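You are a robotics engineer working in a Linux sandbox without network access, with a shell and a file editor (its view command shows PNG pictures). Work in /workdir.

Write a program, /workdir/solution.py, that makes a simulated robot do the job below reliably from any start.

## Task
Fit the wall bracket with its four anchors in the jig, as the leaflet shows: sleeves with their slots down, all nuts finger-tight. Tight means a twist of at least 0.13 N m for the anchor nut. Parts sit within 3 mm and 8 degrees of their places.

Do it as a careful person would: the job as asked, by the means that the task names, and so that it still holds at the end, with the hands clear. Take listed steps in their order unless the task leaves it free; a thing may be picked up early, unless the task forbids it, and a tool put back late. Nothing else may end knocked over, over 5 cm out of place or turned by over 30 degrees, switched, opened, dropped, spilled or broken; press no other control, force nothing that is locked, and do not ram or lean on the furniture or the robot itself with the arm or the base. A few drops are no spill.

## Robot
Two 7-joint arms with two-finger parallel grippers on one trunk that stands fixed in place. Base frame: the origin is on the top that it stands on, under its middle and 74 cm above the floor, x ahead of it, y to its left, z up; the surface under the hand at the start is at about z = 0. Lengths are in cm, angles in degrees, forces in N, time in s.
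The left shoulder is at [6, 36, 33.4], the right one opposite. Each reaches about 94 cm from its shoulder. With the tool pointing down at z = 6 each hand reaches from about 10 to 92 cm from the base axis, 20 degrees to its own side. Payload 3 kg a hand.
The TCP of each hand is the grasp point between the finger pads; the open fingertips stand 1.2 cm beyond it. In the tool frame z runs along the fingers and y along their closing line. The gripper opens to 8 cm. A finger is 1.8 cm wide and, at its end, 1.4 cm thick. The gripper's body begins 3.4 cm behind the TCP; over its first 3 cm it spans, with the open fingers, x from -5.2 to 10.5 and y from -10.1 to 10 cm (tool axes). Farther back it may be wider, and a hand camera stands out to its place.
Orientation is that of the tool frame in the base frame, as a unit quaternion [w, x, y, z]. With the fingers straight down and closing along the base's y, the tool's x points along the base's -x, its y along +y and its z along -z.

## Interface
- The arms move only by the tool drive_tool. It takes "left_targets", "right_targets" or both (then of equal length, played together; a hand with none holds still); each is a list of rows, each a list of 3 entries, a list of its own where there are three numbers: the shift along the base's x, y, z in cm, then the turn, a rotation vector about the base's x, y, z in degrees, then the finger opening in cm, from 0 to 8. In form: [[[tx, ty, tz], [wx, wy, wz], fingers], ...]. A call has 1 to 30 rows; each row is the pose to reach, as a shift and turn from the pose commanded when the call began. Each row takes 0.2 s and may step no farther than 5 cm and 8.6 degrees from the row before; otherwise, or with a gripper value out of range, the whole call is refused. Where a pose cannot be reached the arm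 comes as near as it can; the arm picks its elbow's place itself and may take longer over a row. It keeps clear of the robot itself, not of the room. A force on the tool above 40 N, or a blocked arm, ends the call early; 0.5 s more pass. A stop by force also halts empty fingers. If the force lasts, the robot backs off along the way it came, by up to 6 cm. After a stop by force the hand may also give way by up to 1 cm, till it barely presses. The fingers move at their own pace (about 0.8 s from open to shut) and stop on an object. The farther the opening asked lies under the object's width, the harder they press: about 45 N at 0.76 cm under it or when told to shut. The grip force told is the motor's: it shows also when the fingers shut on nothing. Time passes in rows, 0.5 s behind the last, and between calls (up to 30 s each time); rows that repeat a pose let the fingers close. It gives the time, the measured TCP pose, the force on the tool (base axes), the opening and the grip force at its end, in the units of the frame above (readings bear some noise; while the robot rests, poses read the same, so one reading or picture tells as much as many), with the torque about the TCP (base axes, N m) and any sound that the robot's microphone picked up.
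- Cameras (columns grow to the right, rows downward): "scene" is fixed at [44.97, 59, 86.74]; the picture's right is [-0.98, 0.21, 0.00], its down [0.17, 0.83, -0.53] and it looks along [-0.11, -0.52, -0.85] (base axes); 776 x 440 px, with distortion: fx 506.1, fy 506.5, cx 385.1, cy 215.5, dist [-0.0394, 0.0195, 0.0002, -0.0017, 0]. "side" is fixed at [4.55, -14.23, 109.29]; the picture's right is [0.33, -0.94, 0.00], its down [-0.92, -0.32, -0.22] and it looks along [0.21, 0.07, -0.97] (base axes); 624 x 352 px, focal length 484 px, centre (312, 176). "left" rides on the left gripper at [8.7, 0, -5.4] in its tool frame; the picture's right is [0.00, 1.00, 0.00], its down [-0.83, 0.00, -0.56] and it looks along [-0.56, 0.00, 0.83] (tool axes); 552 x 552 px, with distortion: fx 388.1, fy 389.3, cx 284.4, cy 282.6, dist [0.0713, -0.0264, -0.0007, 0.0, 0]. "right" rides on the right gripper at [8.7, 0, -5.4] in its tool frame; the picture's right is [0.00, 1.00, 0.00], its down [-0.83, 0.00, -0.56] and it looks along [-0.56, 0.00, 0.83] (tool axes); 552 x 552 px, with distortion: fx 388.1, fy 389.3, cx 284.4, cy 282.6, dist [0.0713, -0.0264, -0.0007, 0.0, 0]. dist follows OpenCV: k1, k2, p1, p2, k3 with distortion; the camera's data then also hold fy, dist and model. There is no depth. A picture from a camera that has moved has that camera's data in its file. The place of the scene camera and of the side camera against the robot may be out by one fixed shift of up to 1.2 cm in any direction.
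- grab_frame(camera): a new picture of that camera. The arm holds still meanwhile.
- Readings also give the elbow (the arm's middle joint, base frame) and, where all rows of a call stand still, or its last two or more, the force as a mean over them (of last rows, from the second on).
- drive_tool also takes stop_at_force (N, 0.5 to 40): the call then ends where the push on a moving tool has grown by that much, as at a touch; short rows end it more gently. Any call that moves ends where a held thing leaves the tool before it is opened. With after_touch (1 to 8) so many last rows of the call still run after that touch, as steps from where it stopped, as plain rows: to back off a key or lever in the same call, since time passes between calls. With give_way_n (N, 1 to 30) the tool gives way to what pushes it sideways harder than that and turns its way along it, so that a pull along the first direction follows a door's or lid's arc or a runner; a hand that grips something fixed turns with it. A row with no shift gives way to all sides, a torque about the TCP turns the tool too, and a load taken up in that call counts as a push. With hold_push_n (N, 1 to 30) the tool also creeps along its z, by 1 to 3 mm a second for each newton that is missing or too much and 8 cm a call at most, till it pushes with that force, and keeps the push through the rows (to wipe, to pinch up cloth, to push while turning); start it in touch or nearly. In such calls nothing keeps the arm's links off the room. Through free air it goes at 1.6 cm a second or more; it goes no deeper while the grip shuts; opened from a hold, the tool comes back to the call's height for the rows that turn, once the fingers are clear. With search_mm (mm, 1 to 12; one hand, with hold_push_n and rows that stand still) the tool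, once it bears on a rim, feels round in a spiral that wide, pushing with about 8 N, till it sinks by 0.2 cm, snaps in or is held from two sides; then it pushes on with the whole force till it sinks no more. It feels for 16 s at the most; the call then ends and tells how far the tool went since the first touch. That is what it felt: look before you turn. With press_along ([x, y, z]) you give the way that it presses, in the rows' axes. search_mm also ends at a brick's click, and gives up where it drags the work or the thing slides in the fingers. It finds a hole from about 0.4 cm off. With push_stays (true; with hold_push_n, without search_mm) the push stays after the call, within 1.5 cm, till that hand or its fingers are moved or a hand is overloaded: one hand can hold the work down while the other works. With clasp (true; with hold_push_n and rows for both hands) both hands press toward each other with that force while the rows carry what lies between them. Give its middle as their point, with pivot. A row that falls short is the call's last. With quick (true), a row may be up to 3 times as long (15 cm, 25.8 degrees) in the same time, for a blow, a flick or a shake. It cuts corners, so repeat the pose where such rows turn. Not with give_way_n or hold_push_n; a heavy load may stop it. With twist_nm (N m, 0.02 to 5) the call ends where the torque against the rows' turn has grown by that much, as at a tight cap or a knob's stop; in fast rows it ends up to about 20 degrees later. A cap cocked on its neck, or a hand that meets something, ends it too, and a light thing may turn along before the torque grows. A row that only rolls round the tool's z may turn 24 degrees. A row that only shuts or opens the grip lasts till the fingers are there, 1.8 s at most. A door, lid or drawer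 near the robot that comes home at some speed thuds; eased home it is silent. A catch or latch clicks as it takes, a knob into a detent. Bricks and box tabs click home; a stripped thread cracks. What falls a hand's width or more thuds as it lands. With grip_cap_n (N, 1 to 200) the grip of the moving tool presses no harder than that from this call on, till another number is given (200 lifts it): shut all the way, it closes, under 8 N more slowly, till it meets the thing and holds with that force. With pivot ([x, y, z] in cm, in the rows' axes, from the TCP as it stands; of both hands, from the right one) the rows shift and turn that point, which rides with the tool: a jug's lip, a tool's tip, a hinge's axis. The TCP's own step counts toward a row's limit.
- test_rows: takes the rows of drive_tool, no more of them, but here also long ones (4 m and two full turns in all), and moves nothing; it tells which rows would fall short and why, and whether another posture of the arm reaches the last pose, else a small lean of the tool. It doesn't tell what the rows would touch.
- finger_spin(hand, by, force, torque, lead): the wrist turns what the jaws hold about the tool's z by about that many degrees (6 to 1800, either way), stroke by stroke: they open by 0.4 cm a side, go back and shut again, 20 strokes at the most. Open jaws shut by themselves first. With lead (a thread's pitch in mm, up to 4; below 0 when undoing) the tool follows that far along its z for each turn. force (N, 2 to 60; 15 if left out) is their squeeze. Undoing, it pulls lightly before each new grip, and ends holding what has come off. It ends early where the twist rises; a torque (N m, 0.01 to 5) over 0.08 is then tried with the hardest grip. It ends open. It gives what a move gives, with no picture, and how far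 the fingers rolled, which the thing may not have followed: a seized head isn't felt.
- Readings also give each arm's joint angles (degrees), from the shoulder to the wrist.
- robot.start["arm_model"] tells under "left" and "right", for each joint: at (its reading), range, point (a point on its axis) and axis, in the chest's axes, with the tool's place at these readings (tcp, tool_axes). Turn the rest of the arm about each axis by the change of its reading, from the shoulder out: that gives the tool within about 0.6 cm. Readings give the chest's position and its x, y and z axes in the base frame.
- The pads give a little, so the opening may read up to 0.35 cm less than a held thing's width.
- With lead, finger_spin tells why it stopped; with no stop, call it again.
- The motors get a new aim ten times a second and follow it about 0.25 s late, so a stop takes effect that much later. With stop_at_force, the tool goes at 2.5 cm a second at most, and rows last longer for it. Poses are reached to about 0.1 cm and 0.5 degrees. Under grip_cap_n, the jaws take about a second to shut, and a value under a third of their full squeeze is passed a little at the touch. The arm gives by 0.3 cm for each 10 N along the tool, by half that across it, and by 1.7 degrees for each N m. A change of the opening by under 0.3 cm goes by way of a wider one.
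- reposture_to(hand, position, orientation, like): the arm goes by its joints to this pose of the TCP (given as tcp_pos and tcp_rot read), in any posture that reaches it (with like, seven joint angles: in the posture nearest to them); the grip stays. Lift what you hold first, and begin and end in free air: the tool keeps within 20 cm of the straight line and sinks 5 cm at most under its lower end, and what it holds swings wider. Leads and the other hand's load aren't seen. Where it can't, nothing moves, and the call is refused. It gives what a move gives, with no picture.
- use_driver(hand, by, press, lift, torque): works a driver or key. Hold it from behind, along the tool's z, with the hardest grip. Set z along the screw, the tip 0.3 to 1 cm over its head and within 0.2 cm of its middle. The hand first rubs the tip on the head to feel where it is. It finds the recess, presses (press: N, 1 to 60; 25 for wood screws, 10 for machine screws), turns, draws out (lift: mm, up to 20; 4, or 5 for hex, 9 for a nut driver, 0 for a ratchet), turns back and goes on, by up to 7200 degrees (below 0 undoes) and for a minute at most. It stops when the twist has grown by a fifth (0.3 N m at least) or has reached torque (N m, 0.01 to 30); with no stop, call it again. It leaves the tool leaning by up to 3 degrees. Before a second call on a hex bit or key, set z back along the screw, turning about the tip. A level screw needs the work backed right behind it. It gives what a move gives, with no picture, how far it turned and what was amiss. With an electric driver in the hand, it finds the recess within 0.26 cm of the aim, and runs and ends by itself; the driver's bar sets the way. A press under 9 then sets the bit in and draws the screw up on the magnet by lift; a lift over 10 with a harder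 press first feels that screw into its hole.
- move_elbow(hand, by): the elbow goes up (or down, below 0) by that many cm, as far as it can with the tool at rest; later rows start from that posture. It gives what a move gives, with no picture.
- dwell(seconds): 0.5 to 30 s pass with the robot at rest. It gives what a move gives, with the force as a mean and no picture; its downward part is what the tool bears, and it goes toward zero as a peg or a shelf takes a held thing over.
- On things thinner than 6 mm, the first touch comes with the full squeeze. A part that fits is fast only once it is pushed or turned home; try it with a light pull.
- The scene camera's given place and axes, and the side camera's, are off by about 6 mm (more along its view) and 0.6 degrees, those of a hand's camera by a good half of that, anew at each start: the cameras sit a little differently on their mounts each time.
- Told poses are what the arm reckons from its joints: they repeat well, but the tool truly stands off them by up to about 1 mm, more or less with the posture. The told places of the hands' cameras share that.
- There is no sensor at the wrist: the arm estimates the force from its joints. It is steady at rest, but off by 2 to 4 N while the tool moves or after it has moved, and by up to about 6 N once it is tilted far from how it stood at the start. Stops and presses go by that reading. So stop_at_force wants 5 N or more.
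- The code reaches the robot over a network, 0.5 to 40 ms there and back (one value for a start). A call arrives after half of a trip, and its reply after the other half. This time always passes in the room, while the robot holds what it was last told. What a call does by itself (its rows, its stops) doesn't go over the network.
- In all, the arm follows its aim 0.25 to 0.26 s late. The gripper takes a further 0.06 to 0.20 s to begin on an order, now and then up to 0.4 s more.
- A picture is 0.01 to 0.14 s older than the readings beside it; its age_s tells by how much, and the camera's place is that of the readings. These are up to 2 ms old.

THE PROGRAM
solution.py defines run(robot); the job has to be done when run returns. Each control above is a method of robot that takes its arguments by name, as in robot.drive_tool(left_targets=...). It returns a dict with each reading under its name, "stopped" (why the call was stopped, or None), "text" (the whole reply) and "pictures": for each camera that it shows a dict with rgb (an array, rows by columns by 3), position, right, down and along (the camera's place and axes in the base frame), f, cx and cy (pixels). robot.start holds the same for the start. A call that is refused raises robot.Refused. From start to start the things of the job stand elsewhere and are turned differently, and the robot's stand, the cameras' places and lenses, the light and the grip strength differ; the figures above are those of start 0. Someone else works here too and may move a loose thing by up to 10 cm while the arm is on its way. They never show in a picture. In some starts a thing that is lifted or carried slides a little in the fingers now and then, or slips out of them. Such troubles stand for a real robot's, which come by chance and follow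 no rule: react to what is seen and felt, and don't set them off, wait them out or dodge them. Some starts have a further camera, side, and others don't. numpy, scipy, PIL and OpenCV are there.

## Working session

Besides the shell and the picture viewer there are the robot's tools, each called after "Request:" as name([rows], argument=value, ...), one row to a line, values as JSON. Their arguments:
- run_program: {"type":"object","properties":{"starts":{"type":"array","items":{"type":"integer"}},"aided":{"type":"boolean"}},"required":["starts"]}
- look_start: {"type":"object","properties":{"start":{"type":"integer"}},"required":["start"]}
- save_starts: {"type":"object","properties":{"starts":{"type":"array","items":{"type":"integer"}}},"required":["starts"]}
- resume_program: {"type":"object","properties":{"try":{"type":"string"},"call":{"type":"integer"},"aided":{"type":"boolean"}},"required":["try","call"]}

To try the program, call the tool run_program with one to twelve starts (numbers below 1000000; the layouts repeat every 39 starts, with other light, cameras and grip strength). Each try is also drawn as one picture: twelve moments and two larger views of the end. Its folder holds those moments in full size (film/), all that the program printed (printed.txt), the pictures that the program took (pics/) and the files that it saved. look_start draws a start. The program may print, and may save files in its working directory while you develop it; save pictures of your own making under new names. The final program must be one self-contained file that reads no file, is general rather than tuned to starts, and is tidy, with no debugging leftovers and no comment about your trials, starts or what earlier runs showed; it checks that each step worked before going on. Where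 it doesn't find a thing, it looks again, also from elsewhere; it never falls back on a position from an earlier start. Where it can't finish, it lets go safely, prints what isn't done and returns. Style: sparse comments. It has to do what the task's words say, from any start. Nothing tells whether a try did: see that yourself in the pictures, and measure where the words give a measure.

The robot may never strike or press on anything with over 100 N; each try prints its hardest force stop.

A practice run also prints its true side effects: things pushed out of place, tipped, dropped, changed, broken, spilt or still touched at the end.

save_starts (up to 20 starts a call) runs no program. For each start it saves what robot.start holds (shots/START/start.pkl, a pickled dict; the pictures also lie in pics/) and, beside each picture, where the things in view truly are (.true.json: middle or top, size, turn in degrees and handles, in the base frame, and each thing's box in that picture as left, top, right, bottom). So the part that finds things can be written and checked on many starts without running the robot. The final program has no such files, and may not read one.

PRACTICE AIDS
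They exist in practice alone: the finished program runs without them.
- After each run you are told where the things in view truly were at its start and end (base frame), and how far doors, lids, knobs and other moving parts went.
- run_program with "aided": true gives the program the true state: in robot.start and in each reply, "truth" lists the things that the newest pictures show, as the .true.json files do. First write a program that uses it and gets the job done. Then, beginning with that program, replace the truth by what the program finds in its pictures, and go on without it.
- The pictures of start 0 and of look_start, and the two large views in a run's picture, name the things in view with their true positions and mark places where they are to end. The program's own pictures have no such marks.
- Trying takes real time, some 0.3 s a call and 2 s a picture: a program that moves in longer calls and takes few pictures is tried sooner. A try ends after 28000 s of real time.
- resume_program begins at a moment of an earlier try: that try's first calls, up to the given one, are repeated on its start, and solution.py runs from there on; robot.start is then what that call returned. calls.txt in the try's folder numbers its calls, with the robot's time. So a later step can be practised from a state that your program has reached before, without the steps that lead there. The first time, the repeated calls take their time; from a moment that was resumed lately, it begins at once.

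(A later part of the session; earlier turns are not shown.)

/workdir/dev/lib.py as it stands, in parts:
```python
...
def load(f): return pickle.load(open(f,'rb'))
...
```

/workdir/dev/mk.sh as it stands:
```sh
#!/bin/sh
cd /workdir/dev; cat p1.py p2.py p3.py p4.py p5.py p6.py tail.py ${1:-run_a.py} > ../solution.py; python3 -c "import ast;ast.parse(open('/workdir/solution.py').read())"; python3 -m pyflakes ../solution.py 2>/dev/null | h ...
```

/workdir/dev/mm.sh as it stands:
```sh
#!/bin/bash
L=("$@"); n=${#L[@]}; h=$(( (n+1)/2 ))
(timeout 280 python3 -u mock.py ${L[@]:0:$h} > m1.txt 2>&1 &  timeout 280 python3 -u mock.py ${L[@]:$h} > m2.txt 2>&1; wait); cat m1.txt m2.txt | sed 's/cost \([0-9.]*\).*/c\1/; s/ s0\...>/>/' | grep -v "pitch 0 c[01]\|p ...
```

```bash
cd /workdir/dev; sed -n 330,670p p6.py; cat p7.py; cat run_d.py
```

```text
            tracers.append(Tracer(arm.look()))
            seen = recognise(tracers, part)
            note('  seen', seen, seen.middle - grip.part.middle)
            awkward = part.kind in RINGS and part.tilt > 20 or self.site.on_jig(part)
            if seen.score < least_score(part) - (0.13 if awkward else 0.05):
                raise Trouble(f'a {part.kind} is no longer where it was')
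            swing = rz(wrap(seen.yaw - grip.part.yaw, 60) if part.lying or part.kind in ('bracket', 'nut') else 0)
            reverse = part.kind == 'sleeve' and slot_side(tracers, seen) < -0.25 * len(tracers)
            if reverse and not part.lying:
                raise Trouble('a sleeve stands upside down')
            if reverse or norm(seen.middle - grip.part.middle) > 0.6 or norm(rotvec(swing)) > 10:
                self.site.loose[self.site.loose.index(grip.part)] = flipped(seen) if reverse else seen
                self.withdraw()
                return None
            part, R = seen, swing @ grip.R
            route = grip.route + at_height(seen.middle + swing @ (grip.p - grip.part.middle) - grip.p, 0)
            above = route[1] + unit(route[2] - route[1]) * max(0.3, 3.2 - norm(route[1] - route[0]))
        self.way_out = route[1:]
        if not grip.style.skew and hand_room(self.site.cloud(grip.part), route[:1], R[None], grip.gap)[0] < 0.15:
            arm.fingers(grip.width + NARROW)
        arm.follow([(point, R) for point in (above, route[1])], step=1.0, stop_at_force=10)
        arm.follow([(point, R) for point in steps(route[1], route[0], [route[0][2]])], rest=1, stop_at_force=10)
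        if arm.pose()[0][2] > route[0][2] + 0.2:
            raise Trouble(f'the fingers met something on the way to a {part.kind}')
        return part

    def pick(self, grip):
        """Takes a part and lifts it; tells whether it was where the plan had it."""
        note('pick', grip.arm.hand, grip.part, 'yaw', round(heading(grip.R[:, 1]) - 90), 'pitch', round(np.degrees(np.arcsin(grip.R[2, 0]))), 'cost', round(grip.cost, 2), grip.q)
        try:
            part = self.approach(grip)
            if part is None:
                return False
            arm = self.arm
            if grip.style.pinch:
                arm.descend(arm.pose()[0][2] - 0.6, 0.08, 6)
                arm.move(arm.pose()[0] + 0.08 * UP)
            if not -0.3 < arm.shut() - grip.width < 0.35:
                raise Trouble(f'the fingers did not get hold of a {part.kind}')
        except Unreached:
            self.planner.barred.append(grip)
            self.withdraw()
            return False
        except Trouble:
            self.planner.failed.append(grip)
            raise
        p, R = arm.pose()
        held = grip.gripped(part, p, R)
        centring = (held.pos + held.axis * GRIP_AT[part.kind]) * [part.kind in (*RODS, 'washer') and not (part.lying or grip.style.shift), 1, 0]
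        arm.held, arm.width = Part(part.kind, held.pos - centring, grip.held.rot), arm.read('finger_gap')
        self.site.loose.remove(grip.part)
        self.withdraw()
        return True

    def check_load(self):
        """Measures how the part lies in the fingers."""
        view = self.arm.look()
        held = in_fingers(view, self.arm.held)
        if held.kind == 'bolt' and held.score < 0.36:
            swung = in_fingers(view, self.arm.held, wide=True)
            held = swung if swung.score > max(0.38, held.score + 0.08) else held
        if held.score > 0.3:
            self.arm.held = held
        return view

    def release(self):
        self.arm.let_go(self.arm.width + 0.8)
        self.withdraw()

    def set_aside(self):
        """Sets what is held down on a free piece of the table."""
        arm = self.arm
        self.check_load()
        found = self.planner.deposit(arm, arm.held, arm.pose()[0])
        if found is None:
            raise Trouble(f'there is no room to set a {arm.held.kind} down')
        p, R, q = found
        note('set aside', arm.held.kind, p, 'pitch', round(np.degrees(np.arcsin(R[2, 0]))))
        self.travel(q, at_height(p, self.site.height(R, arm.opening, arm.held)), R)
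        arm.move(p + 1.8 * UP, R)
        arm.follow([(point, R) for point in steps(p + 1.8 * UP, p - 0.4 * UP, [p[2]])], stop_at_force=6)
        self.site.loose.append(at_rest(arm.held.carried(*arm.pose())))
        self.release()

    def line_up(self, corner):
        """Brings the held part over its place; gives the tool's pose for letting go."""
        arm, kind = self.arm, self.arm.held.kind
        for looks in range(4):
            found = self.planner.insertion(arm, arm.held, corner)
            if found is None:
                raise Trouble(f'a {kind} cannot be brought to its place as it is held')
            p, R, q = found
            if looks and norm(rotvec(R @ arm.pose()[1].T)) < 25:
                return p, R
            aside = 3.0 if R[2, 0] > 0.2 and kind != 'bolt' else 0.0
            self.travel(q, at_height(p - aside * unit(at_height(R[:, 0], 0)), self.site.height(R, arm.opening, arm.held)), R)
            view = self.check_load()
            self.watch_tips([Tracer(view, solid(arm.held.carried(view.tcp, view.rot)))])
        raise Trouble(f'a {kind} keeps shifting in the fingers')

    def lower(self, corner, aside):
        """Lowers the held part into its place, with the aim shifted aside; tells whether it went in."""
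        arm, kind = self.arm, self.arm.held.kind
        p, R = self.line_up(corner)
        p = p + rz(heading(R[:, 1]) - 90) @ at_height(aside, 0)
        entry = p + UP * ((SOCKET_TOP if kind == 'bolt' else TIP) + arm.jig[2] - (p + R @ arm.held.pos)[2])
        arm.move(at_height(p, arm.pose()[0][2]), R)
        arm.settle(entry + 0.45 * UP, R, arm.held.pos)
        here, R = arm.pose()
        beyond = {'bolt': 0.7, 'bracket': 0.5, 'nut': 0.3}.get(kind, 0.0)
        free = arm.follow([(point, R) for point in steps(here, at_height(here, p[2] - beyond), [entry[2], p[2], p[2] - beyond])], stop_at_force=7)
        short = arm.pose()[0][2] - p[2]
        note('  lowered', kind, corner, 'short', round(short, 2), 'off', (arm.pose()[0] - p)[:2])
        if free and beyond > 0.4 and short < 0.15 - beyond:
            return False
        return short < {'sleeve': entry[2] - p[2] - 2.5, 'washer': 0.15}.get(kind, 0.33)

    def install(self, corner):
        """Puts the held part in its place."""
        arm, kind = self.arm, self.arm.held.kind
        for aside in AIMS:
            if self.lower(corner, aside) and (kind != 'nut' or self.start_nut()):
                break
            self.withdraw()
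        else:
            raise Trouble(f'a {kind} did not go into its place')
        checkpoint(self, kind, corner)
        self.site.fitted[kind, corner] = self.site.seat(kind, corner)
        if kind == 'nut':
            self.run_down(at_height(arm.held.carried(*arm.pose()).pos, TIP + arm.jig[2] - 0.2))
        self.release()
        self.confirm(kind, corner)

    # Nuts

    def start_nut(self):
        """Turns the held nut on the bolt's end; tells whether the thread took it."""
        arm = self.arm
        p, angle = arm.pose()[0], min(290, arm.roll_left(arm.joints(), -1) - 15)
        arm.roll(-angle, arm.held.carried(*arm.pose()).pos, -LEAD * angle / 360 * UP)
        note('  started', angle, 'sank', round(p[2] - arm.pose()[0][2], 3), 'of', round(LEAD * angle / 360, 3))
        return p[2] - arm.pose()[0][2] > 0.5 * LEAD * angle / 360

    def squeeze_nut(self, force):
        gap = self.arm.shut(force)
        if not 1.7 < gap < 2.3:
            raise Trouble('a nut is no longer on its bolt')
        return gap

    def run_down(self, foot):
        """Spins the nut whose foot is at this place down, with so light a grip that the fingers ride over it in the end."""
        arm, lowest_start, force = self.arm, SEAT['nut'] + self.arm.jig[2] + 0.1, SPIN_GRIP
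        for _ in range(16):
            arm.let_go(NUT_GAP)
            p, back = arm.pose()[0], np.clip((arm.roll_left(arm.joints(), 1) - 15) // 60 * 60, 0, 300)
            arm.roll(back, p, at_height(foot, max(foot[2], lowest_start) + NUT_HOLD) - p)
            gap = self.squeeze_nut(force)
            if gap > PRIED:
                arm.let_go(NUT_GAP)
                arm.roll(-30, arm.pose()[0])
                gap = self.squeeze_nut(force)
            # The stroke ends with the fingers on the corners of a nut that stands still.
            angle = np.clip((arm.roll_left(arm.joints(), -1) - 45) // 60 * 60 + 30, 30, 270)
            sink = LEAD * angle / 360 * UP
            followed = arm.roll(-angle, arm.pose()[0], -sink) and arm.read('finger_gap') < max(PRIED, gap + 0.05)
            note('  stroke', back, angle, followed, foot, arm.read('finger_gap'), arm.read('grasp_force'), arm.read('ft_force'))
            if followed and foot[2] > lowest_start - 0.45:
                foot = foot - sink
            elif foot[2] < lowest_start + 0.4:
                return
            else:
                force = TIGHTENING_GRIPS[0]
        raise Trouble('a nut does not come down')

    def tighten(self, corner, force):
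        """Turns a nut on until its corners pry the fingers apart against this squeeze."""
        checkpoint(self, 'tighten', corner, force)
        for near in (False, True):
            nut = self.site.fitted['nut', corner]
            arm, q, p, R = self.planner.nut_grip(nut)
            self.use(arm)
            arm.opening = NUT_GAP
            self.travel(q, at_height(p, self.site.height(R, NUT_GAP)), R)
            if not near:
                self.confirm('nut', corner)
        arm.settle(p + 1.3 * UP, R)
        if not arm.descend(p[2], 0.3) and arm.pose()[0][2] > p[2] + 0.3:
            raise Trouble('the fingers met something on the way to a nut')
        gaps = [self.squeeze_nut(force)]
        for k in range(8):
            arm.roll(-12, arm.pose()[0], step=4)
            gaps.append(arm.read('finger_gap'))
            note('  tight', corner, force, k, arm.read('finger_gap'), arm.read('grasp_force'), arm.read('wrist_torque'))
            if gaps[-1] > max(PRIED, min(gaps) + 0.06):
                self.tightened[corner] = force
                break
        else:
            self.run_down(nut.pos)
        arm.let_go(NUT_GAP)
        self.withdraw()

    # The order of the work

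    def move_away(self, parts):
        """Moves one of the parts to a free place; tells whether the hand could get at any."""
        grip = self.planner.best_grip(parts, lambda grip: self.planner.deposit(grip.arm, grip.held, grip.p, grip.part))
        if grip and self.pick(grip):
            self.set_aside()
        return grip is not None

    def blockers(self, part, movable):
        """Those of the movable parts that keep the hand from a part."""
        grip = self.planner.best_grip([part], scenery=[other for other in self.site.parts() if other not in movable])
        if grip is None:
            return []
        path = samples(grip.route)
        turns = np.tile(grip.R, (len(path), 1, 1))
        return [other for other in movable if other is not part and hand_room(solid(other), path, turns, grip.gap).min() <= 0]

    def free(self, parts, bolts=False, depth=2):
        """Moves one of the parts, or else something that keeps the hand from them; standing bolts stay unless bolts is set."""
        if self.move_away(parts):
            return True
        movable = [part for part in self.site.loose if bolts or part.kind != 'bolt' or part.lying]
        for part in parts if depth else ():
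            self.planner.shunned.append(part.middle)
            if self.free(self.blockers(part, movable), bolts, depth - 1):
                return True
            self.planner.shunned.pop()
        return False

    def open_up(self, parts):
        """Counts a fitted part as loose again that shuts one of the parts in; tells whether there is any."""
        site = self.site
        for part in (part for part in parts if part.pos[2] < SEAT['bracket']):
            blockers = self.blockers(part, site.parts())
            for place in (place for place, other in site.fitted.items() if other in blockers):
                stack = [place, *site.covers(*place)]
                stack += [upper for lower in stack for upper in site.covers(*lower)]
                if all(kind != 'nut' for kind, _ in stack):
                    site.loose.append(site.fitted.pop(next(place for place in stack if not site.covers(*place))))
                    return True
        return False

    def in_the_way(self):
        """The loose parts that the growing assembly would shut in."""
        site, out = self.site, []
        for part in site.loose:
            if (part.kind != 'bolt' or part.lying or site.on_jig(part)) and not getattr(part, 'cleared', False):
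                near = norm(part.middle[:2] - site.jig[:2]) < 24
                limit = np.inf if part.kind in ('bolt', 'washer') else 2.2
                if site.on_jig(part) or (near and not self.planner.best_grip([part], scenery=site.assembly(part.kind), limit=limit)):
                    out.append(part)
                else:
                    part.cleared = True
        return out

    def advance(self, kind):
        """One more part of the kind goes into the jig, or something is moved to that end."""
        site, planner = self.site, self.planner
        corner, blocking = site.vacant(kind)[0], self.in_the_way()
        if self.free(blocking):
            return
        parts = [part for part in site.loose if part.kind == kind]
        if not parts:
            raise Trouble(f'a {kind} was not found')
        lost = [part for part in blocking if site.on_jig(part) or not planner.best_grip([part], scenery=site.assembly(part.kind))]
        if self.free(lost, bolts=True) or self.open_up(lost):
            return
        if any(site.on_jig(part) for part in blocking):
            raise Trouble('no hand can get at a part that lies on the jig')
        for part in blocking:
            part.cleared = True
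        grip = planner.best_grip(parts, lambda grip: planner.insertion(grip.arm, grip.held, corner, grip.part), exact=True)
        if grip is None:
            if not self.free(parts, bolts=True):
                planner.barred.clear()
                raise Trouble(f'no hand can get at a {kind}')
        elif self.pick(grip):
            self.install(corner)

    def empty_hand(self):
        arm = self.arm
        if arm.held is None and arm.opening < 0.5:
            arm.fingers(max(arm.read('finger_gap'), arm.width) + 1.0)
        if self.surveys:
            self.withdraw()
        if arm.held is not None:
            self.set_aside()

    def recover(self):
        """Gets the hand out and empty, and takes stock."""
        self.empty_hand()
        self.survey(self.inspect() if self.site.fitted else ())

    def next_step(self):
        """Does the next piece of the work; tells whether there was any."""
        if self.site.due():
            self.advance(self.site.due())
            return True
        for force, corner in itertools.product(TIGHTENING_GRIPS, CROSSWISE):
            if self.tightened.get(corner, 0) < force:
                self.tighten(corner, force)
                return True
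        self.inspect()
        return len(self.tightened) < 4

    def assemble(self, step=None):
        troubles, step = 0, step or self.survey
        for _ in range(140):
            try:
                if step() is False:
                    return
                step = self.next_step
            except self.setbacks as trouble:
                troubles, step = troubles + 1, self.recover
                if troubles > 20:
                    raise
                print('Trying again:', trouble)
        raise Trouble('the work makes no headway')

    def undone(self):
        missing = [f'{len(self.site.vacant(kind))} x {kind} not fitted' for kind in KINDS if self.site.vacant(kind)]
        slack = sum(self.tightened.get(corner, 0) < TIGHTENING_GRIPS[-1] for corner in range(4))
        askew = not missing and norm(self.site.lean.mean(0)) > 0.3
        return missing + [f'{slack} x nut not tightened'] * (slack > 0) + ['the bracket stands askew'] * bool(askew)

    def put_down(self):
        """Lowers whatever is still held straight down until it rests, and lets go."""
        if self.arm.held is not None:
            self.arm.descend(0.0, 0.4, 6)
            self.release()

    def leave(self):
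        """Empties the hand and takes it clear of the work."""
        for step in (self.empty_hand, self.put_down, self.park):
            try:
                step()
            except self.setbacks as trouble:
                print('While clearing the hands:', trouble)


def run(robot):
    job = Job(robot)
    try:
        job.prepare()
        job.assemble()
    except Exception as error:
        print('Giving up:', error)
    job.leave()
    print('Not done: ' + '; '.join(job.undone()) if job.undone() else 'The bracket is fitted and its nuts are tight.')
CHANCE = dict(bolt=.5, sleeve=.5, bracket=.35, washer=.4, nut=.5)
def run(robot):
    global grip_styles
    rng = np.random.default_rng(int(robot.start['pictures']['left']['rgb'].sum()))
    job = _S['job'] = Job(Spy(robot)); site = job.site; dropped = set(); last = {}; fails = [0]
    plain = grip_styles
    def styles(part, floor):
        S = plain(part, floor)
        if not last.get('force'): return S
        if part.kind in RODS and part.lying: return [s._replace(cost=s.cost + 20 * (not (abs(s.skew) >= last['force'] or s.width > 5 and s.pitch >= last['force']))) for s in S]
        return [s._replace(cost=s.cost + 20 * (s.pinch and s.pitch < min(last['force'], 45) - 10)) for s in S]
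    pick, install, survey, recover = job.pick, job.install, job.survey, job.recover
    def pick2(grip):
        last['grip'] = grip; note('  style', grip.style._replace(yaws=0)); return pick(grip)
    best = job.planner.best_grip
    def best2(parts, usable=lambda grip: True, scenery=None, limit=np.inf, exact=False):
        global grip_styles
        grip_styles = styles if scenery is None and not job.planner.failed else plain
        try: return best(parts, usable, scenery, limit, exact)
        finally: grip_styles = plain
    job.planner.best_grip = best2
    def install2(corner):
        arm = job.arm; kind = arm.held.kind
        if (kind, corner) not in dropped and rng.uniform() < CHANCE[kind]:
            p, R = arm.pose(); route = last['grip'].route
            if rng.uniform() < .55:
                path = samples(route, .5); k = rng.integers(3, len(path)); how = 'lift'
                arm.follow([(x, R) for x in path[:k - 1:-2]] + [(path[k], R)], rest=1)
                job.way_out = route[1:]
            else:
                p1, R1, q = job.planner.insertion(arm, arm.held, corner); how = 'travel'
                p1 = at_height(p1, site.height(R1, arm.opening, arm.held)); job.travel(q, p1, R1)
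                d = at_height(p - p1, 0); x = p1 + unit(d) * min(norm(d), rng.uniform(0, 16))
                if np.isfinite(job.planner.rate(arm, x[None], R1[None], 3, site.cloud())[1][0]): arm.move(x, R1, rest=1)
            dropped.add((kind, corner)); note('DROP', kind, corner, how, arm.held.carried(*arm.pose()))
            arm.let_go(arm.width + 1); arm.drive([(np.zeros(3), np.zeros(3))] * 5); fails[0] = 0; last['kind'] = kind
            last['force'] = rng.choice([0, 0, 25, 45, 60]); job.planner.failed.clear()
            raise Trouble('let go')
        dropped.add((kind, corner)); install(corner); fails[0] = 0
        if kind == 'nut' and len(site.vacant('nut')) < 3: raise KeyError('enough')
    def recover2():
        fails[0] += 1
        if fails[0] > 4: raise KeyError('stuck')
        n = len(_S['pics']); recover(); seen = {}
        for pic in _S['pics'][n:]:
            for t in pic['truth'] or []:
                if t['name'].split()[-1] == last.get('kind'): seen[tuple(np.round(t['centre'], 0))] = t
        for t in seen.values():
            near = min(site.parts(), key=lambda p: norm(p.middle - t['centre']) + 2 * (p.kind != last['kind']))
            if near not in site.fitted.values() and (t['tilt'] > 3 or last['kind'] not in RODS and abs(t['centre'][2] - 2.12) > .1) or norm(near.middle - t['centre']) > .4:
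                note('LANDED', last['kind'], t['centre'], 'y', t['yaw'], 't', t['tilt'], 'found', near, 'off %.2f' % norm(near.middle - t['centre']))
    job.pick, job.install, job.recover = pick2, install2, recover2
    try:
        job.prepare(); job.assemble()
    except KeyError as e: print('END', e, len(site.fitted))
    except Exception:
        note(traceback.format_exc()); _print(traceback.format_exc()[-300:])
    checkpoint(job, 'end')
```

```bash
cd /workdir/dev; cat p4.py; cat mc2.py
```

```text
def box_points(half, heights, middle=(0, 0), spacing=0.5):
    x, y = (c + np.linspace(-h, h, int(2 * h / spacing) + 2) for c, h in zip(middle, half))
    return np.array(list(itertools.product(x, y, heights)))


def pipe_points(radius, heights, middle=(0, 0), n=12):
    return np.vstack([radius * around(n) + at_height(middle, z) for z in heights])


def placed(points, place):
    return points @ rz(place[3]).T + at_height(place, 0)


SOLIDS = {
    'bolt': np.vstack([pipe_points(1.08, (0, 0.8)), pipe_points(0.6, np.linspace(1.4, 9.4, 13), n=8)]),
    'sleeve': pipe_points(0.8, np.linspace(0, 6, 10)),
    'bracket': np.vstack([box_points(PLATE_HALF, [0, PLATE_TOP])]
                         + [box_points((np.sqrt(2.3 ** 2 - max(z - 2.3, 0) ** 2) + 0.01, 0.22), [z], (0, y))
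                            for y in (-1.43, 1.43) for z in (1.2, 2.3, 3.0, 3.6, 4.1, 4.45, 4.59)]),
    'washer': pipe_points(1.3, (0, 0.25), n=16),
    'nut': pipe_points(1.05, (0, 0.5, 1))}
JIG_POINTS = np.vstack([box_points(JIG_HALF, [DECK])] + [box_points((1.2, 1.2), [0.4], (0, y)) for y in (-10.1, 10.1)]
                       + [pipe_points(0.45, [0.7], (0, y)) for y in (-10.1, 10.1)]
                       + [pipe_points(r, [SOCKET_TOP], c, 20) for c in CORNERS for r in (1.3, SOCKET_RADIUS)])
MAST_POINTS = np.vstack([pipe_points(5.5, (1, 3, 5, 7), n=24), box_points((9.8, 2.7), (8, 11.3), (-1.5, 0), 1.0)]
                        + [pipe_points(2.3, [z], (2.9 - 0.23 * z, 0), 8) for z in range(12, 80, 2)])


def solid(part):
    return SOLIDS[part.kind] @ part.rot.T + part.pos


def board_points(name, place):
    half, top = BOARDS[name]
    extra = {'rack': [box_points(half, [top / 2], spacing=1.0)], 'pegs': [pipe_points(0.5, [2.8], p) for p in STATIONS],
             'washers': [box_points((0.55, 10), [RAIL], (2.5, 0))]}
    return placed(np.vstack([box_points(half, [top])] + extra[name]), place)


def leaflet_points(place):
    points = box_points(LEAFLET_HALF, [0], spacing=1.2)
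    points[:, 2] = np.minimum((points[:, 0] + LEAFLET_HALF[0]) * np.tan(np.radians(LEAFLET_SLOPE)), 25.5)
    sides = points[np.abs(points[:, 1]) > LEAFLET_HALF[1] - 0.1]
    return placed(np.vstack([points] + [sides * [1, 1, k] for k in np.arange(0, 1, 0.1)]), place)


def hand_boxes(gap):
    """The hand's half on its +y side: low corner, high corner and the margin to keep. The fingers come first."""
    g = gap / 2
    return [((-0.9, g, -0.6), (0.9, g + 1.4, 1.2), 0.12), ((-1.0, g + 0.1, -2.0), (1.0, g + 2.05, -0.6), 0.15),
            ((-1.05, g + 0.3, -3.4), (1.05, g + 2.7, -2.0), 0.2), ((-3.2, 0, -10.5), (3.2, 10.1, -3.4), 0.4),
            ((-5.2, 0, -8.3), (-3.0, 1.8, -4.5), 0.35), ((3.0, 0, -9.0), (7.0, 1.0, -4.6), 0.4),
            ((6.9, 0, -7.2), (10.5, 1.5, -3.6), 0.4), ((-4.8, 0, -21.0), (4.8, 4.8, -10.5), 0.8),
            ((-4.0, 0, -16.0), (4.0, 8.8, -11.0), 0.8)]


def hand_corners(gap, first=0):
    corners = np.array([c for low, high, _ in hand_boxes(gap)[first:] for c in itertools.product(*zip(low, high))])
    return np.vstack([corners, corners * [1, -1, 1]])


def lowest(R, gap, held=None):
    """How far the hand and its load reach below the TCP."""
    points = hand_corners(gap) if held is None else np.vstack([hand_corners(gap), solid(held)])
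    return -(R[..., 2, :] @ points.T).min(-1)


def hand_room(cloud, p, R, gap, most=2.0):
    """The room between the hand and the cloud or the table at each pose, beyond the margins."""
    room = np.minimum((p[:, 2:] + R[:, 2] @ hand_corners(gap, 3).T).min(1) - 0.35, most)
    floor = (p[:, 2] - lowest(R, gap)).min() - most
    cloud = cloud[(cloud[:, 2] > floor) & ((cloud > p.min(0) - 24) & (cloud < p.max(0) + 24)).all(1)].astype(np.float32)
    for k in np.nonzero(room > 0)[0]:
        local = (cloud - p[k].astype(np.float32)) @ R[k].astype(np.float32)
        local[:, 1] = np.abs(local[:, 1])
        local = local[(local[:, 2] < 1.2 + most) & (np.abs(local[:, :2]) < 10.5 + most).all(1)]
        for low, high, margin in hand_boxes(gap) if len(local) else ():
            outside = np.maximum(np.maximum(np.float32(low) - local, local - np.float32(high)), 0)
            room[k] = min(room[k], np.sqrt(np.einsum('ij,ij->i', outside, outside).min()) - margin)
            if room[k] < 0:
                break
    return room


# Points in the hand, and how far the robot keeps each from the axis of an arm's foot and of the column above it.
GUARDS = np.array([[0, y, -0.25, 11.0, 9.5] for y in (-2.4, 0, 2.4)] + [[0, y, -5.1, 12.25, 10.4] for y in np.linspace(-7.8, 7.8, 5)]
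                  + [[0, 0, z, 14.95, 14.95] for z in (-6, -11, -16, -21)] + [[9.2, 0, -6.6, 11.4, 9.0]])
FOOT, COLUMN, TRUNK = 10.5, 42.0, np.array([0.3, 0, 5.1])
FULL_GRIP = 200
# Leaning back with the forearm up, an arm is out of the other's way. The robot keeps the other's links this far from it.
PARKED, LINK_GUARDS = np.array([0.0, -45, 0, 60, 0, 100, 0]), np.r_[[19] * 11, 17.5, 17, 16, 14, 14]


def steps(start, end, slow):
    """Points on a way down, close together around the heights where a touch is likely."""
    heights = [start[2]]
    while heights[-1] > end[2]:
        room = min(abs(heights[-1] - z + 0.1) for z in slow)
        heights.append(max(heights[-1] - np.clip(room - 0.45, 0.14, 0.45), end[2]))
    return [end + (start - end) * (z - end[2]) / (start[2] - end[2]) for z in heights[1:]] or [end]


class Arm:
    """One arm: what it can reach, and how it is moved."""

    def __init__(self, robot, hand, readings):
        self.robot, self.hand, self.readings = robot, hand, readings
        self.side = 1 if hand == 'left' else -1
        self.kin = Kinematics(readings['arm_model'][hand], np.array(readings['chest position']), np.array(readings['chest axes']))
        self.base = self.kin.base + [0.5, -0.7 * self.side, 0]
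        self.opening = min(8.0, self.read('finger_gap'))
        self.mount, self.other, self.jig, self.held, self.width = Mount(), None, None, None, 0.0
        self.parked, self.cap = False, FULL_GRIP

    def read(self, name):
        return self.readings[f'{self.hand}_{name}']

    def pose(self):
        return np.array(self.read('tcp_pos'), float), Rotation.from_quat(np.roll(self.read('tcp_rot'), -1)).as_matrix()

    def joints(self):
        return np.array(self.read('joint angles'), float)

    def seeds(self, p, R):
        bearing, q = heading(p - self.kin.base), np.tile([0.0, 0, 0, 130, 0, 55, 0], (len(p), 1))
        middle = (self.kin.low[6] + self.kin.high[6]) / 2
        q[:, 0] = bearing * self.kin.axes[0, 2]
        q[:, 6] = middle + wrap(self.roll_sense() * (heading(R[:, :, 1]) - 90 - bearing) - middle)
        return q

    def is_at(self, p, R):
        here, turned = self.pose()
        return norm(here - p) < 0.8 and norm(rotvec(R @ turned.T)) < 4

    def nominal(self):
        """The posture for the tool's pose that has the elbow up."""
        p, R = (value[None] for value in self.pose())
        seed = self.seeds(p, R)
        seed[0, 6] = self.joints()[6] + wrap(seed[0, 6] - self.joints()[6])
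        q, solved = self.kin.solve(p, R, seed, 24)
        return q[0] if solved[0] and abs(q[0, 2]) < 70 else self.joints()

    def roll_sense(self):
        """How the last joint's reading follows the yaw of a hand that points down."""
        return -np.sign(self.kin.axes[6] @ self.kin.rot[:, 2])

    def roll_left(self, q, way):
        """How far the last joint can still turn the hand's yaw up (way 1) or down (way -1)."""
        return self.kin.high[6] - q[..., 6] if way * self.roll_sense() > 0 else q[..., 6] - self.kin.low[6]

    def links(self, q):
        """Points along the arm from the shoulder to the hand."""
        tcp, rot, points, _ = self.kin.forward(q)
        chain = [points[:, 1], points[:, 3], points[:, 4], tcp - 21 * rot[:, :, 2], tcp - 7 * rot[:, :, 2]]
        return np.stack([a + (b - a) * k / n for a, b, n in zip(chain, chain[1:], (4, 7, 2, 3)) for k in range(1, n + 1)], 1)

    def body_room(self, p, R):
        """The room between the hand and the robot's bases and trunk."""
        points = p[:, None] + GUARDS[:, :3] @ R.transpose(0, 2, 1)
        posts = [(at_height(arm.base, top), GUARDS[:, k]) for arm in (self, self.other) for top, k in ((FOOT, 3), (COLUMN, 4))]
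        rooms = [norm(np.maximum(points - top, [-999, -999, 0])) - guard for top, guard in posts + [(TRUNK, GUARDS[:, 3] - 4.8)]]
        return np.min(rooms, (0, 2)) - 0.1

    def link_room(self, q, cloud):
        """The room around the arm's links, with the other arm parked."""
        links, tall = self.links(q), cloud[cloud[:, 2] > 5]
        room = np.minimum(cKDTree(tall).query(links[:, :-3])[0].min(1), links[:, :-3, 2].min(1)) - 7.5
        other = np.vstack([self.other.kin.points[1], self.other.links(PARKED)[0]])
        return np.minimum(room, (cKDTree(other).query(links)[0] - LINK_GUARDS).min(1))

    def rest(self):
        """A folded posture over the arm's own end of the table."""
        bearing = 50 * self.side
        p, R = at_height(self.kin.base + 35 * rz(bearing) @ EX, 42)[None], tool(bearing)[None]
        return self.kin.solve(p, R, self.seeds(p, R))[0][0]

    def hub(self, q, most=45):
        """A posture high over the open table, on the side that q is turned to."""
        bearing = heading(self.kin.forward(q)[0][0] - self.kin.base)
        return np.r_[np.clip(bearing, -most, most) * self.kin.axes[0, 2], self.rest()[1:6], q[6]]

    def rate(self, p, R, gap, cloud, seed=None):
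        """Postures for tool poses, and a cost that is infinite where they can't be taken."""
        q, cost = np.zeros((len(p), 7)), np.full(len(p), np.inf)
        body = self.body_room(p, R)
        k = np.nonzero((body > 0) & (norm(p - self.kin.base) < 100))[0]
        if len(k):
            q[k], solved = self.kin.solve(p[k], R[k], self.seeds(p[k], R[k]) if seed is None else seed, 24)
            rolls = np.minimum(self.roll_left(q[k], 1), self.roll_left(q[k], -1))
            k = k[solved & (np.abs(q[k, 2]) < np.interp(q[k, 3], (160, 170), (60, 20))) & (np.abs(q[k, 4]) < 115) & (q[k, 3] > 22) & (rolls > 12)]
        if len(k):
            room = np.minimum(hand_room(cloud, p[k], R[k], gap), self.link_room(q[k], cloud))
            slack = np.minimum(q[k] - self.kin.low, self.kin.high - q[k]).min(1)
            strain = np.clip(1 - slack / 15, 0, 1) + np.clip(1 - body[k] / 1.5, 0, 1) + np.clip(1.3 - q[k, 3] / 60, 0, 1)
            strain += np.clip(np.abs(q[k, 2]) / 20 - 1, 0, 2)
            cost[k] = np.where(room > 0, 2 * np.clip(1 - room / 1.2, 0, 1) ** 2 + strain, np.inf)
        return q, cost

    def call(self, name, **arguments):
        reply = getattr(self.robot, name)(**arguments)
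        self.readings.update({key: value for key, value in reply.items() if key.startswith(HANDS)})
        note('  call', self.hand, name, reply.get('clock'), self.pose()[0], self.read('finger_gap'), self.read('grasp_force'), self.read('ft_force'), self.joints(), remarks(reply))
        if self.held is not None and self.read('finger_gap') < self.width - 0.45:
            kind, self.held = self.held.kind, None
            raise Trouble(f'a {kind} slipped out of the fingers')
        return reply

    def drive(self, rows, **options):
        rows = [[[float(v) for v in shift], [float(v) for v in turned], float(self.opening)] for shift, turned in rows]
        return self.call('drive_tool', **{self.hand + '_targets': rows}, **options)

    def rows(self, poses, step):
        """Rows from where the tool is, each with the number of the pose that it leads to."""
        here, turned = self.pose()
        p0, R0, out = here, turned, []
        for index, (p, R) in enumerate(poses):
            w = rotvec(R @ R0.T)
            n = max(1, int(np.ceil(max(norm(p - p0) / step, norm(w) / 8.0))))
            out += [((p0 + (p - p0) * k / n - here, rotvec(turn(w, k / n) @ R0 @ turned.T)), index + (k == n)) for k in range(1, n + 1)]
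            p0, R0 = p, R
        return out

    def follow(self, poses, step=4.5, rest=0, **options):
        """Drives through the poses; tells whether it got to the end without a stop."""
        for _ in range(8):
            rows = self.rows(poses, step)
            batch = [row for row, _ in rows[:21]]
            reply = self.drive(batch + batch[-1:] * rest * (len(rows) <= 21), **options)
            if reply['stopped'] and not options:
                raise Trouble('the arm met something')
            if reply['stopped']:
                return False
            if len(rows) <= 21:
                break
            poses = poses[rows[20][1]:]
        if not self.is_at(*poses[-1]):
            raise Unreached('a pose was out of reach')
        return True

    def move(self, p, R=None, **how):
        return self.follow([(np.array(p, float), self.pose()[1] if R is None else R)], **how)

    def settle(self, p, R, point=np.zeros(3)):
        """Brings a point of the tool closely to where it is at the pose p, R."""
        self.move(p, R, rest=1)
        for _ in range(3):
            here, turned = self.pose()
            miss = p + R @ point - here - turned @ point
            if norm(miss[:2]) < 0.035 and norm(rotvec(R @ turned.T)) < 0.6:
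                break
            self.move(p, R, rest=1) if norm(rotvec(R @ turned.T)) > 0.6 else self.move(here + miss, rest=1)

    def descend(self, z, step=0.15, force=7.0):
        """Goes straight down to the height z unless it touches something first."""
        p, R = self.pose()
        return p[2] <= z or self.move(at_height(p, z), R, step=step, stop_at_force=force)

    def roll(self, angle, axis, shift=np.zeros(3), step=24.0):
        """Turns the tool about an upright axis while it shifts; tells whether it got to the end without a stop."""
        lever = self.pose()[0] - axis
        shares = np.linspace(0, 1, max(1, int(np.ceil(abs(angle) / step))) + 1)[1:]
        rows = [(rz(angle * k) @ lever - lever + shift * k, angle * k * UP) for k in shares]
        return not self.drive(rows + rows[-1:], quick=True)['stopped']

    def fingers(self, opening, **options):
        self.opening = float(np.clip(opening, 0, 8))
        self.drive([(np.zeros(3), np.zeros(3))], **options)
        return self.read('finger_gap')

    def shut(self, force=FULL_GRIP):
        options, self.cap = {} if force == self.cap else {'grip_cap_n': force}, force
        return self.fingers(0, **options)

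    def let_go(self, opening):
        self.held = None
        self.fingers(opening)

    def can_follow(self, poses):
        p0, R0 = self.pose()
        rows = [[list(map(float, p - p0)), list(map(float, rotvec(R @ R0.T))), self.opening] for p, R in poses]
        text = self.robot.test_rows(**{self.hand + '_targets': rows})['text']
        note('  test', text)
        return 'fall short' not in text

    def reposture(self, q, p=None, R=None):
        """Goes by the joints; tells whether the robot found a way."""
        if p is None:
            p, R = (value[0] for value in self.kin.forward(q)[:2])
        try:
            reply = self.call('reposture_to', hand=self.hand, position=list(map(float, p)), like=list(map(float, q)),
                              orientation=list(map(float, np.roll(Rotation.from_matrix(R).as_quat(), 1))))
        except self.robot.Refused:
            return False
        return not reply['stopped']

    def raise_elbow(self):
        try:
            self.call('move_elbow', hand=self.hand, by=15.0)
        except self.robot.Refused:
            pass

    def look(self):
        picture = self.call('grab_frame', camera=self.hand)['pictures'][self.hand]
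        return View(picture, self.pose()[0], self.read('finger_gap'), self.mount)
from mc import *
ims=[]; F=[]
for i,(k,job,part) in enumerate(cases(int(sys.argv[1]),int(sys.argv[2]))):
    g=job.planner.best_grip([part])
    if g is None:
        F.append((k,dict(job.site.fitted),part)); s=12; im=np.full((300,300,3),255,np.uint8); c=part.middle[:2]
        P=lambda p:(int(150-(p[1]-c[1])*s*.6),int(150-(p[0]-c[0])*s*.6))
        for p in job.site.cloud(part): cv2.circle(im,P(p),1,(int(max(0,200-p[2]*30)),)*3,-1)
        for a in job.arms: cv2.circle(im,P(a.base),int(8*s*.6),(0,0,255),1); cv2.circle(im,P(a.base),int(11*s*.6),(150,150,255),1)
        for p in solid(part): cv2.circle(im,P(p),1,(255,0,0),-1)
        cv2.putText(im,f'{i} {part.kind} {k}',(5,18),0,.5,(0,120,0),1); cv2.rectangle(im,(0,0),(299,299),(0,0,0)); ims.append(im)
pickle.dump((F,ims),open(f'mcf{sys.argv[1]}.pkl','wb')); print(len(F))
```

```bash
cd /workdir/dev; ./mk.sh; time (R=1 G="ok\|FAIL\|Error\|MOCK\|Trying" ./mm.sh 0 5 11 17 23 30 | uniq -c)
```

```text
      1 0 ok sim 731 calls 473 swings 41 cpu 9
      1 5 ok sim 799 calls 521 swings 64 cpu 18
      1 11 ok sim 812 calls 529 swings 62 cpu 15
      1 17 ok sim 726 calls 475 swings 43 cpu 9
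      1 23 ok sim 746 calls 482 swings 51 cpu 9
      1 30 ok sim 782 calls 519 swings 55 cpu 26
real	0m44.294s
user	1m24.888s
sys	0m0.177s
```

```bash
cd /workdir/dev; cat mc.py; cat > mcv.py <<'E'
from mc import *
ims=[]
for s in (1,2): ims+=pickle.load(open(f'mcf{s}.pkl','rb'))[1]
ims+=[np.full_like(ims[0],255)]*(-len(ims)%6)
cv2.imwrite('v.png',np.vstack([np.hstack(ims[i:i+6]) for i in range(0,len(ims),6)]))
E
python3 mcv.py; cat slips.py
```

```text
from mock import *
D=load('sites.pkl'); lib.note=lambda *a:None
def make(k):
    d=D[k]; m=Mock(); job=m.job=Job(m); site=job.site
    site.jig,site.leaflet=d['jig'],d['leaflet']; site.boards.update(d['boards']); site.loose=[Part(*p) for p in d['loose']]
    for a in job.arms: a.jig=site.jig; job.arm=a; job.park()
    return job
def cases(seed,n):
    rng=np.random.default_rng(seed)
    for _ in range(n):
        k=rng.choice(list(D)); job=make(k); site=job.site; kind=rng.choice(['bolt','sleeve','sleeve','nut','washer'])
        src=[p for p in site.loose if p.kind==kind][rng.integers(4)]; n_in=rng.integers(4)
        for kk in KINDS[:KINDS.index(kind)+1]:
            for c in site.corners(kk):
                if kk!=kind or c<n_in: site.fitted[kk,c]=site.seat(kk,c)
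        site.loose=[]; cloud=site.cloud(); tree=cKDTree(cloud[cloud[:,2]<4][:,:2])
        for _ in range(200):
            t=rng.uniform() if rng.uniform()<.4 else 0
            xy=src.middle*(1-t)+site.jig[:3]*t+rng.normal(0,4 if kind not in RINGS else 3,3)
            part=Part(kind,at_height(xy,0),rz(rng.uniform(0,60))) if kind in RINGS else Part.centred(kind,at_height(xy,.8),on_its_side(rng.uniform(0,360),-2.4*(kind=='bolt')))
            pts=solid(part)
            if tree.query(pts[:,:2])[0].min()>.3 and all(norm(pts[:,:2]-a.base[:2]).min()>8 for a in job.arms): break
        site.loose=[part]; yield k,job,part
if __name__=='__main__':
    bad={k:[0,0] for k in KINDS}; t=time.time(); out=[]
    for i,(k,job,part) in enumerate(cases(int(sys.argv[1]),int(sys.argv[2]))):
        g=job.planner.best_grip([part]); bad[part.kind][1]+=1
        if g is None:
            bad[part.kind][0]+=1; out.append(i)
            c=job.site.cloud(part); print(i,k,part,'base %.1f'%min(norm(part.middle[:2]-a.base[:2]) for a in job.arms),'jig %.1f'%norm(part.middle[:2]-job.site.jig[:2]),'near %.1f'%cKDTree(c[:,:2]).query(solid(part)[:,:2])[0].min(),{n:round(norm(part.middle[:2]-b[:2])) for n,b in job.site.boards.items() if norm(part.middle[:2]-b[:2])<14},flush=True)
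    print(bad,round(time.time()-t))
import glob,re,sys
for d in sorted(sum([glob.glob('../runs/%s*'%a) for a in sys.argv[1:]],[])):
    try: L=open(d+'/log.txt',errors='ignore').read().split('\n')
    except: continue
    for i,l in enumerate(L):
        if l.startswith('PRINT') and 'slipped' in l:
            k=max(j for j in range(i) if L[j].startswith('pick')); C=[x for x in L[k:i] if x.startswith('  call') and 'grab' not in x]
            def f(x):
                m=re.match(r'\s*call \w+ (\w+) (\S+) \[([^]]*)\] (\S+) (\S+)',x); return m.group(1)[:2],float(m.group(2)),[round(float(v)) for v in m.group(3).split()],float(m.group(4)),float(m.group(5))
            C=[f(x) for x in C]; g=next((j for j,c in enumerate(C) if c[4]>10),0)
            sv=next((x for x in L[i:] if x.startswith('survey')),''); kind=l.split()[4]
            P=[re.sub(r'\s+',' ',p) for p in re.findall(r'<%s ([^>]*)>'%kind,sv)]
            print(d[8:],kind,'dt %.1f'%(C[-1][1]-C[g][1]),'moves',len(C)-1-g,C[-1][0],C[g][2],'->',C[-1][2],[p for p in P if not re.search(r' t[01] ',p)])
```

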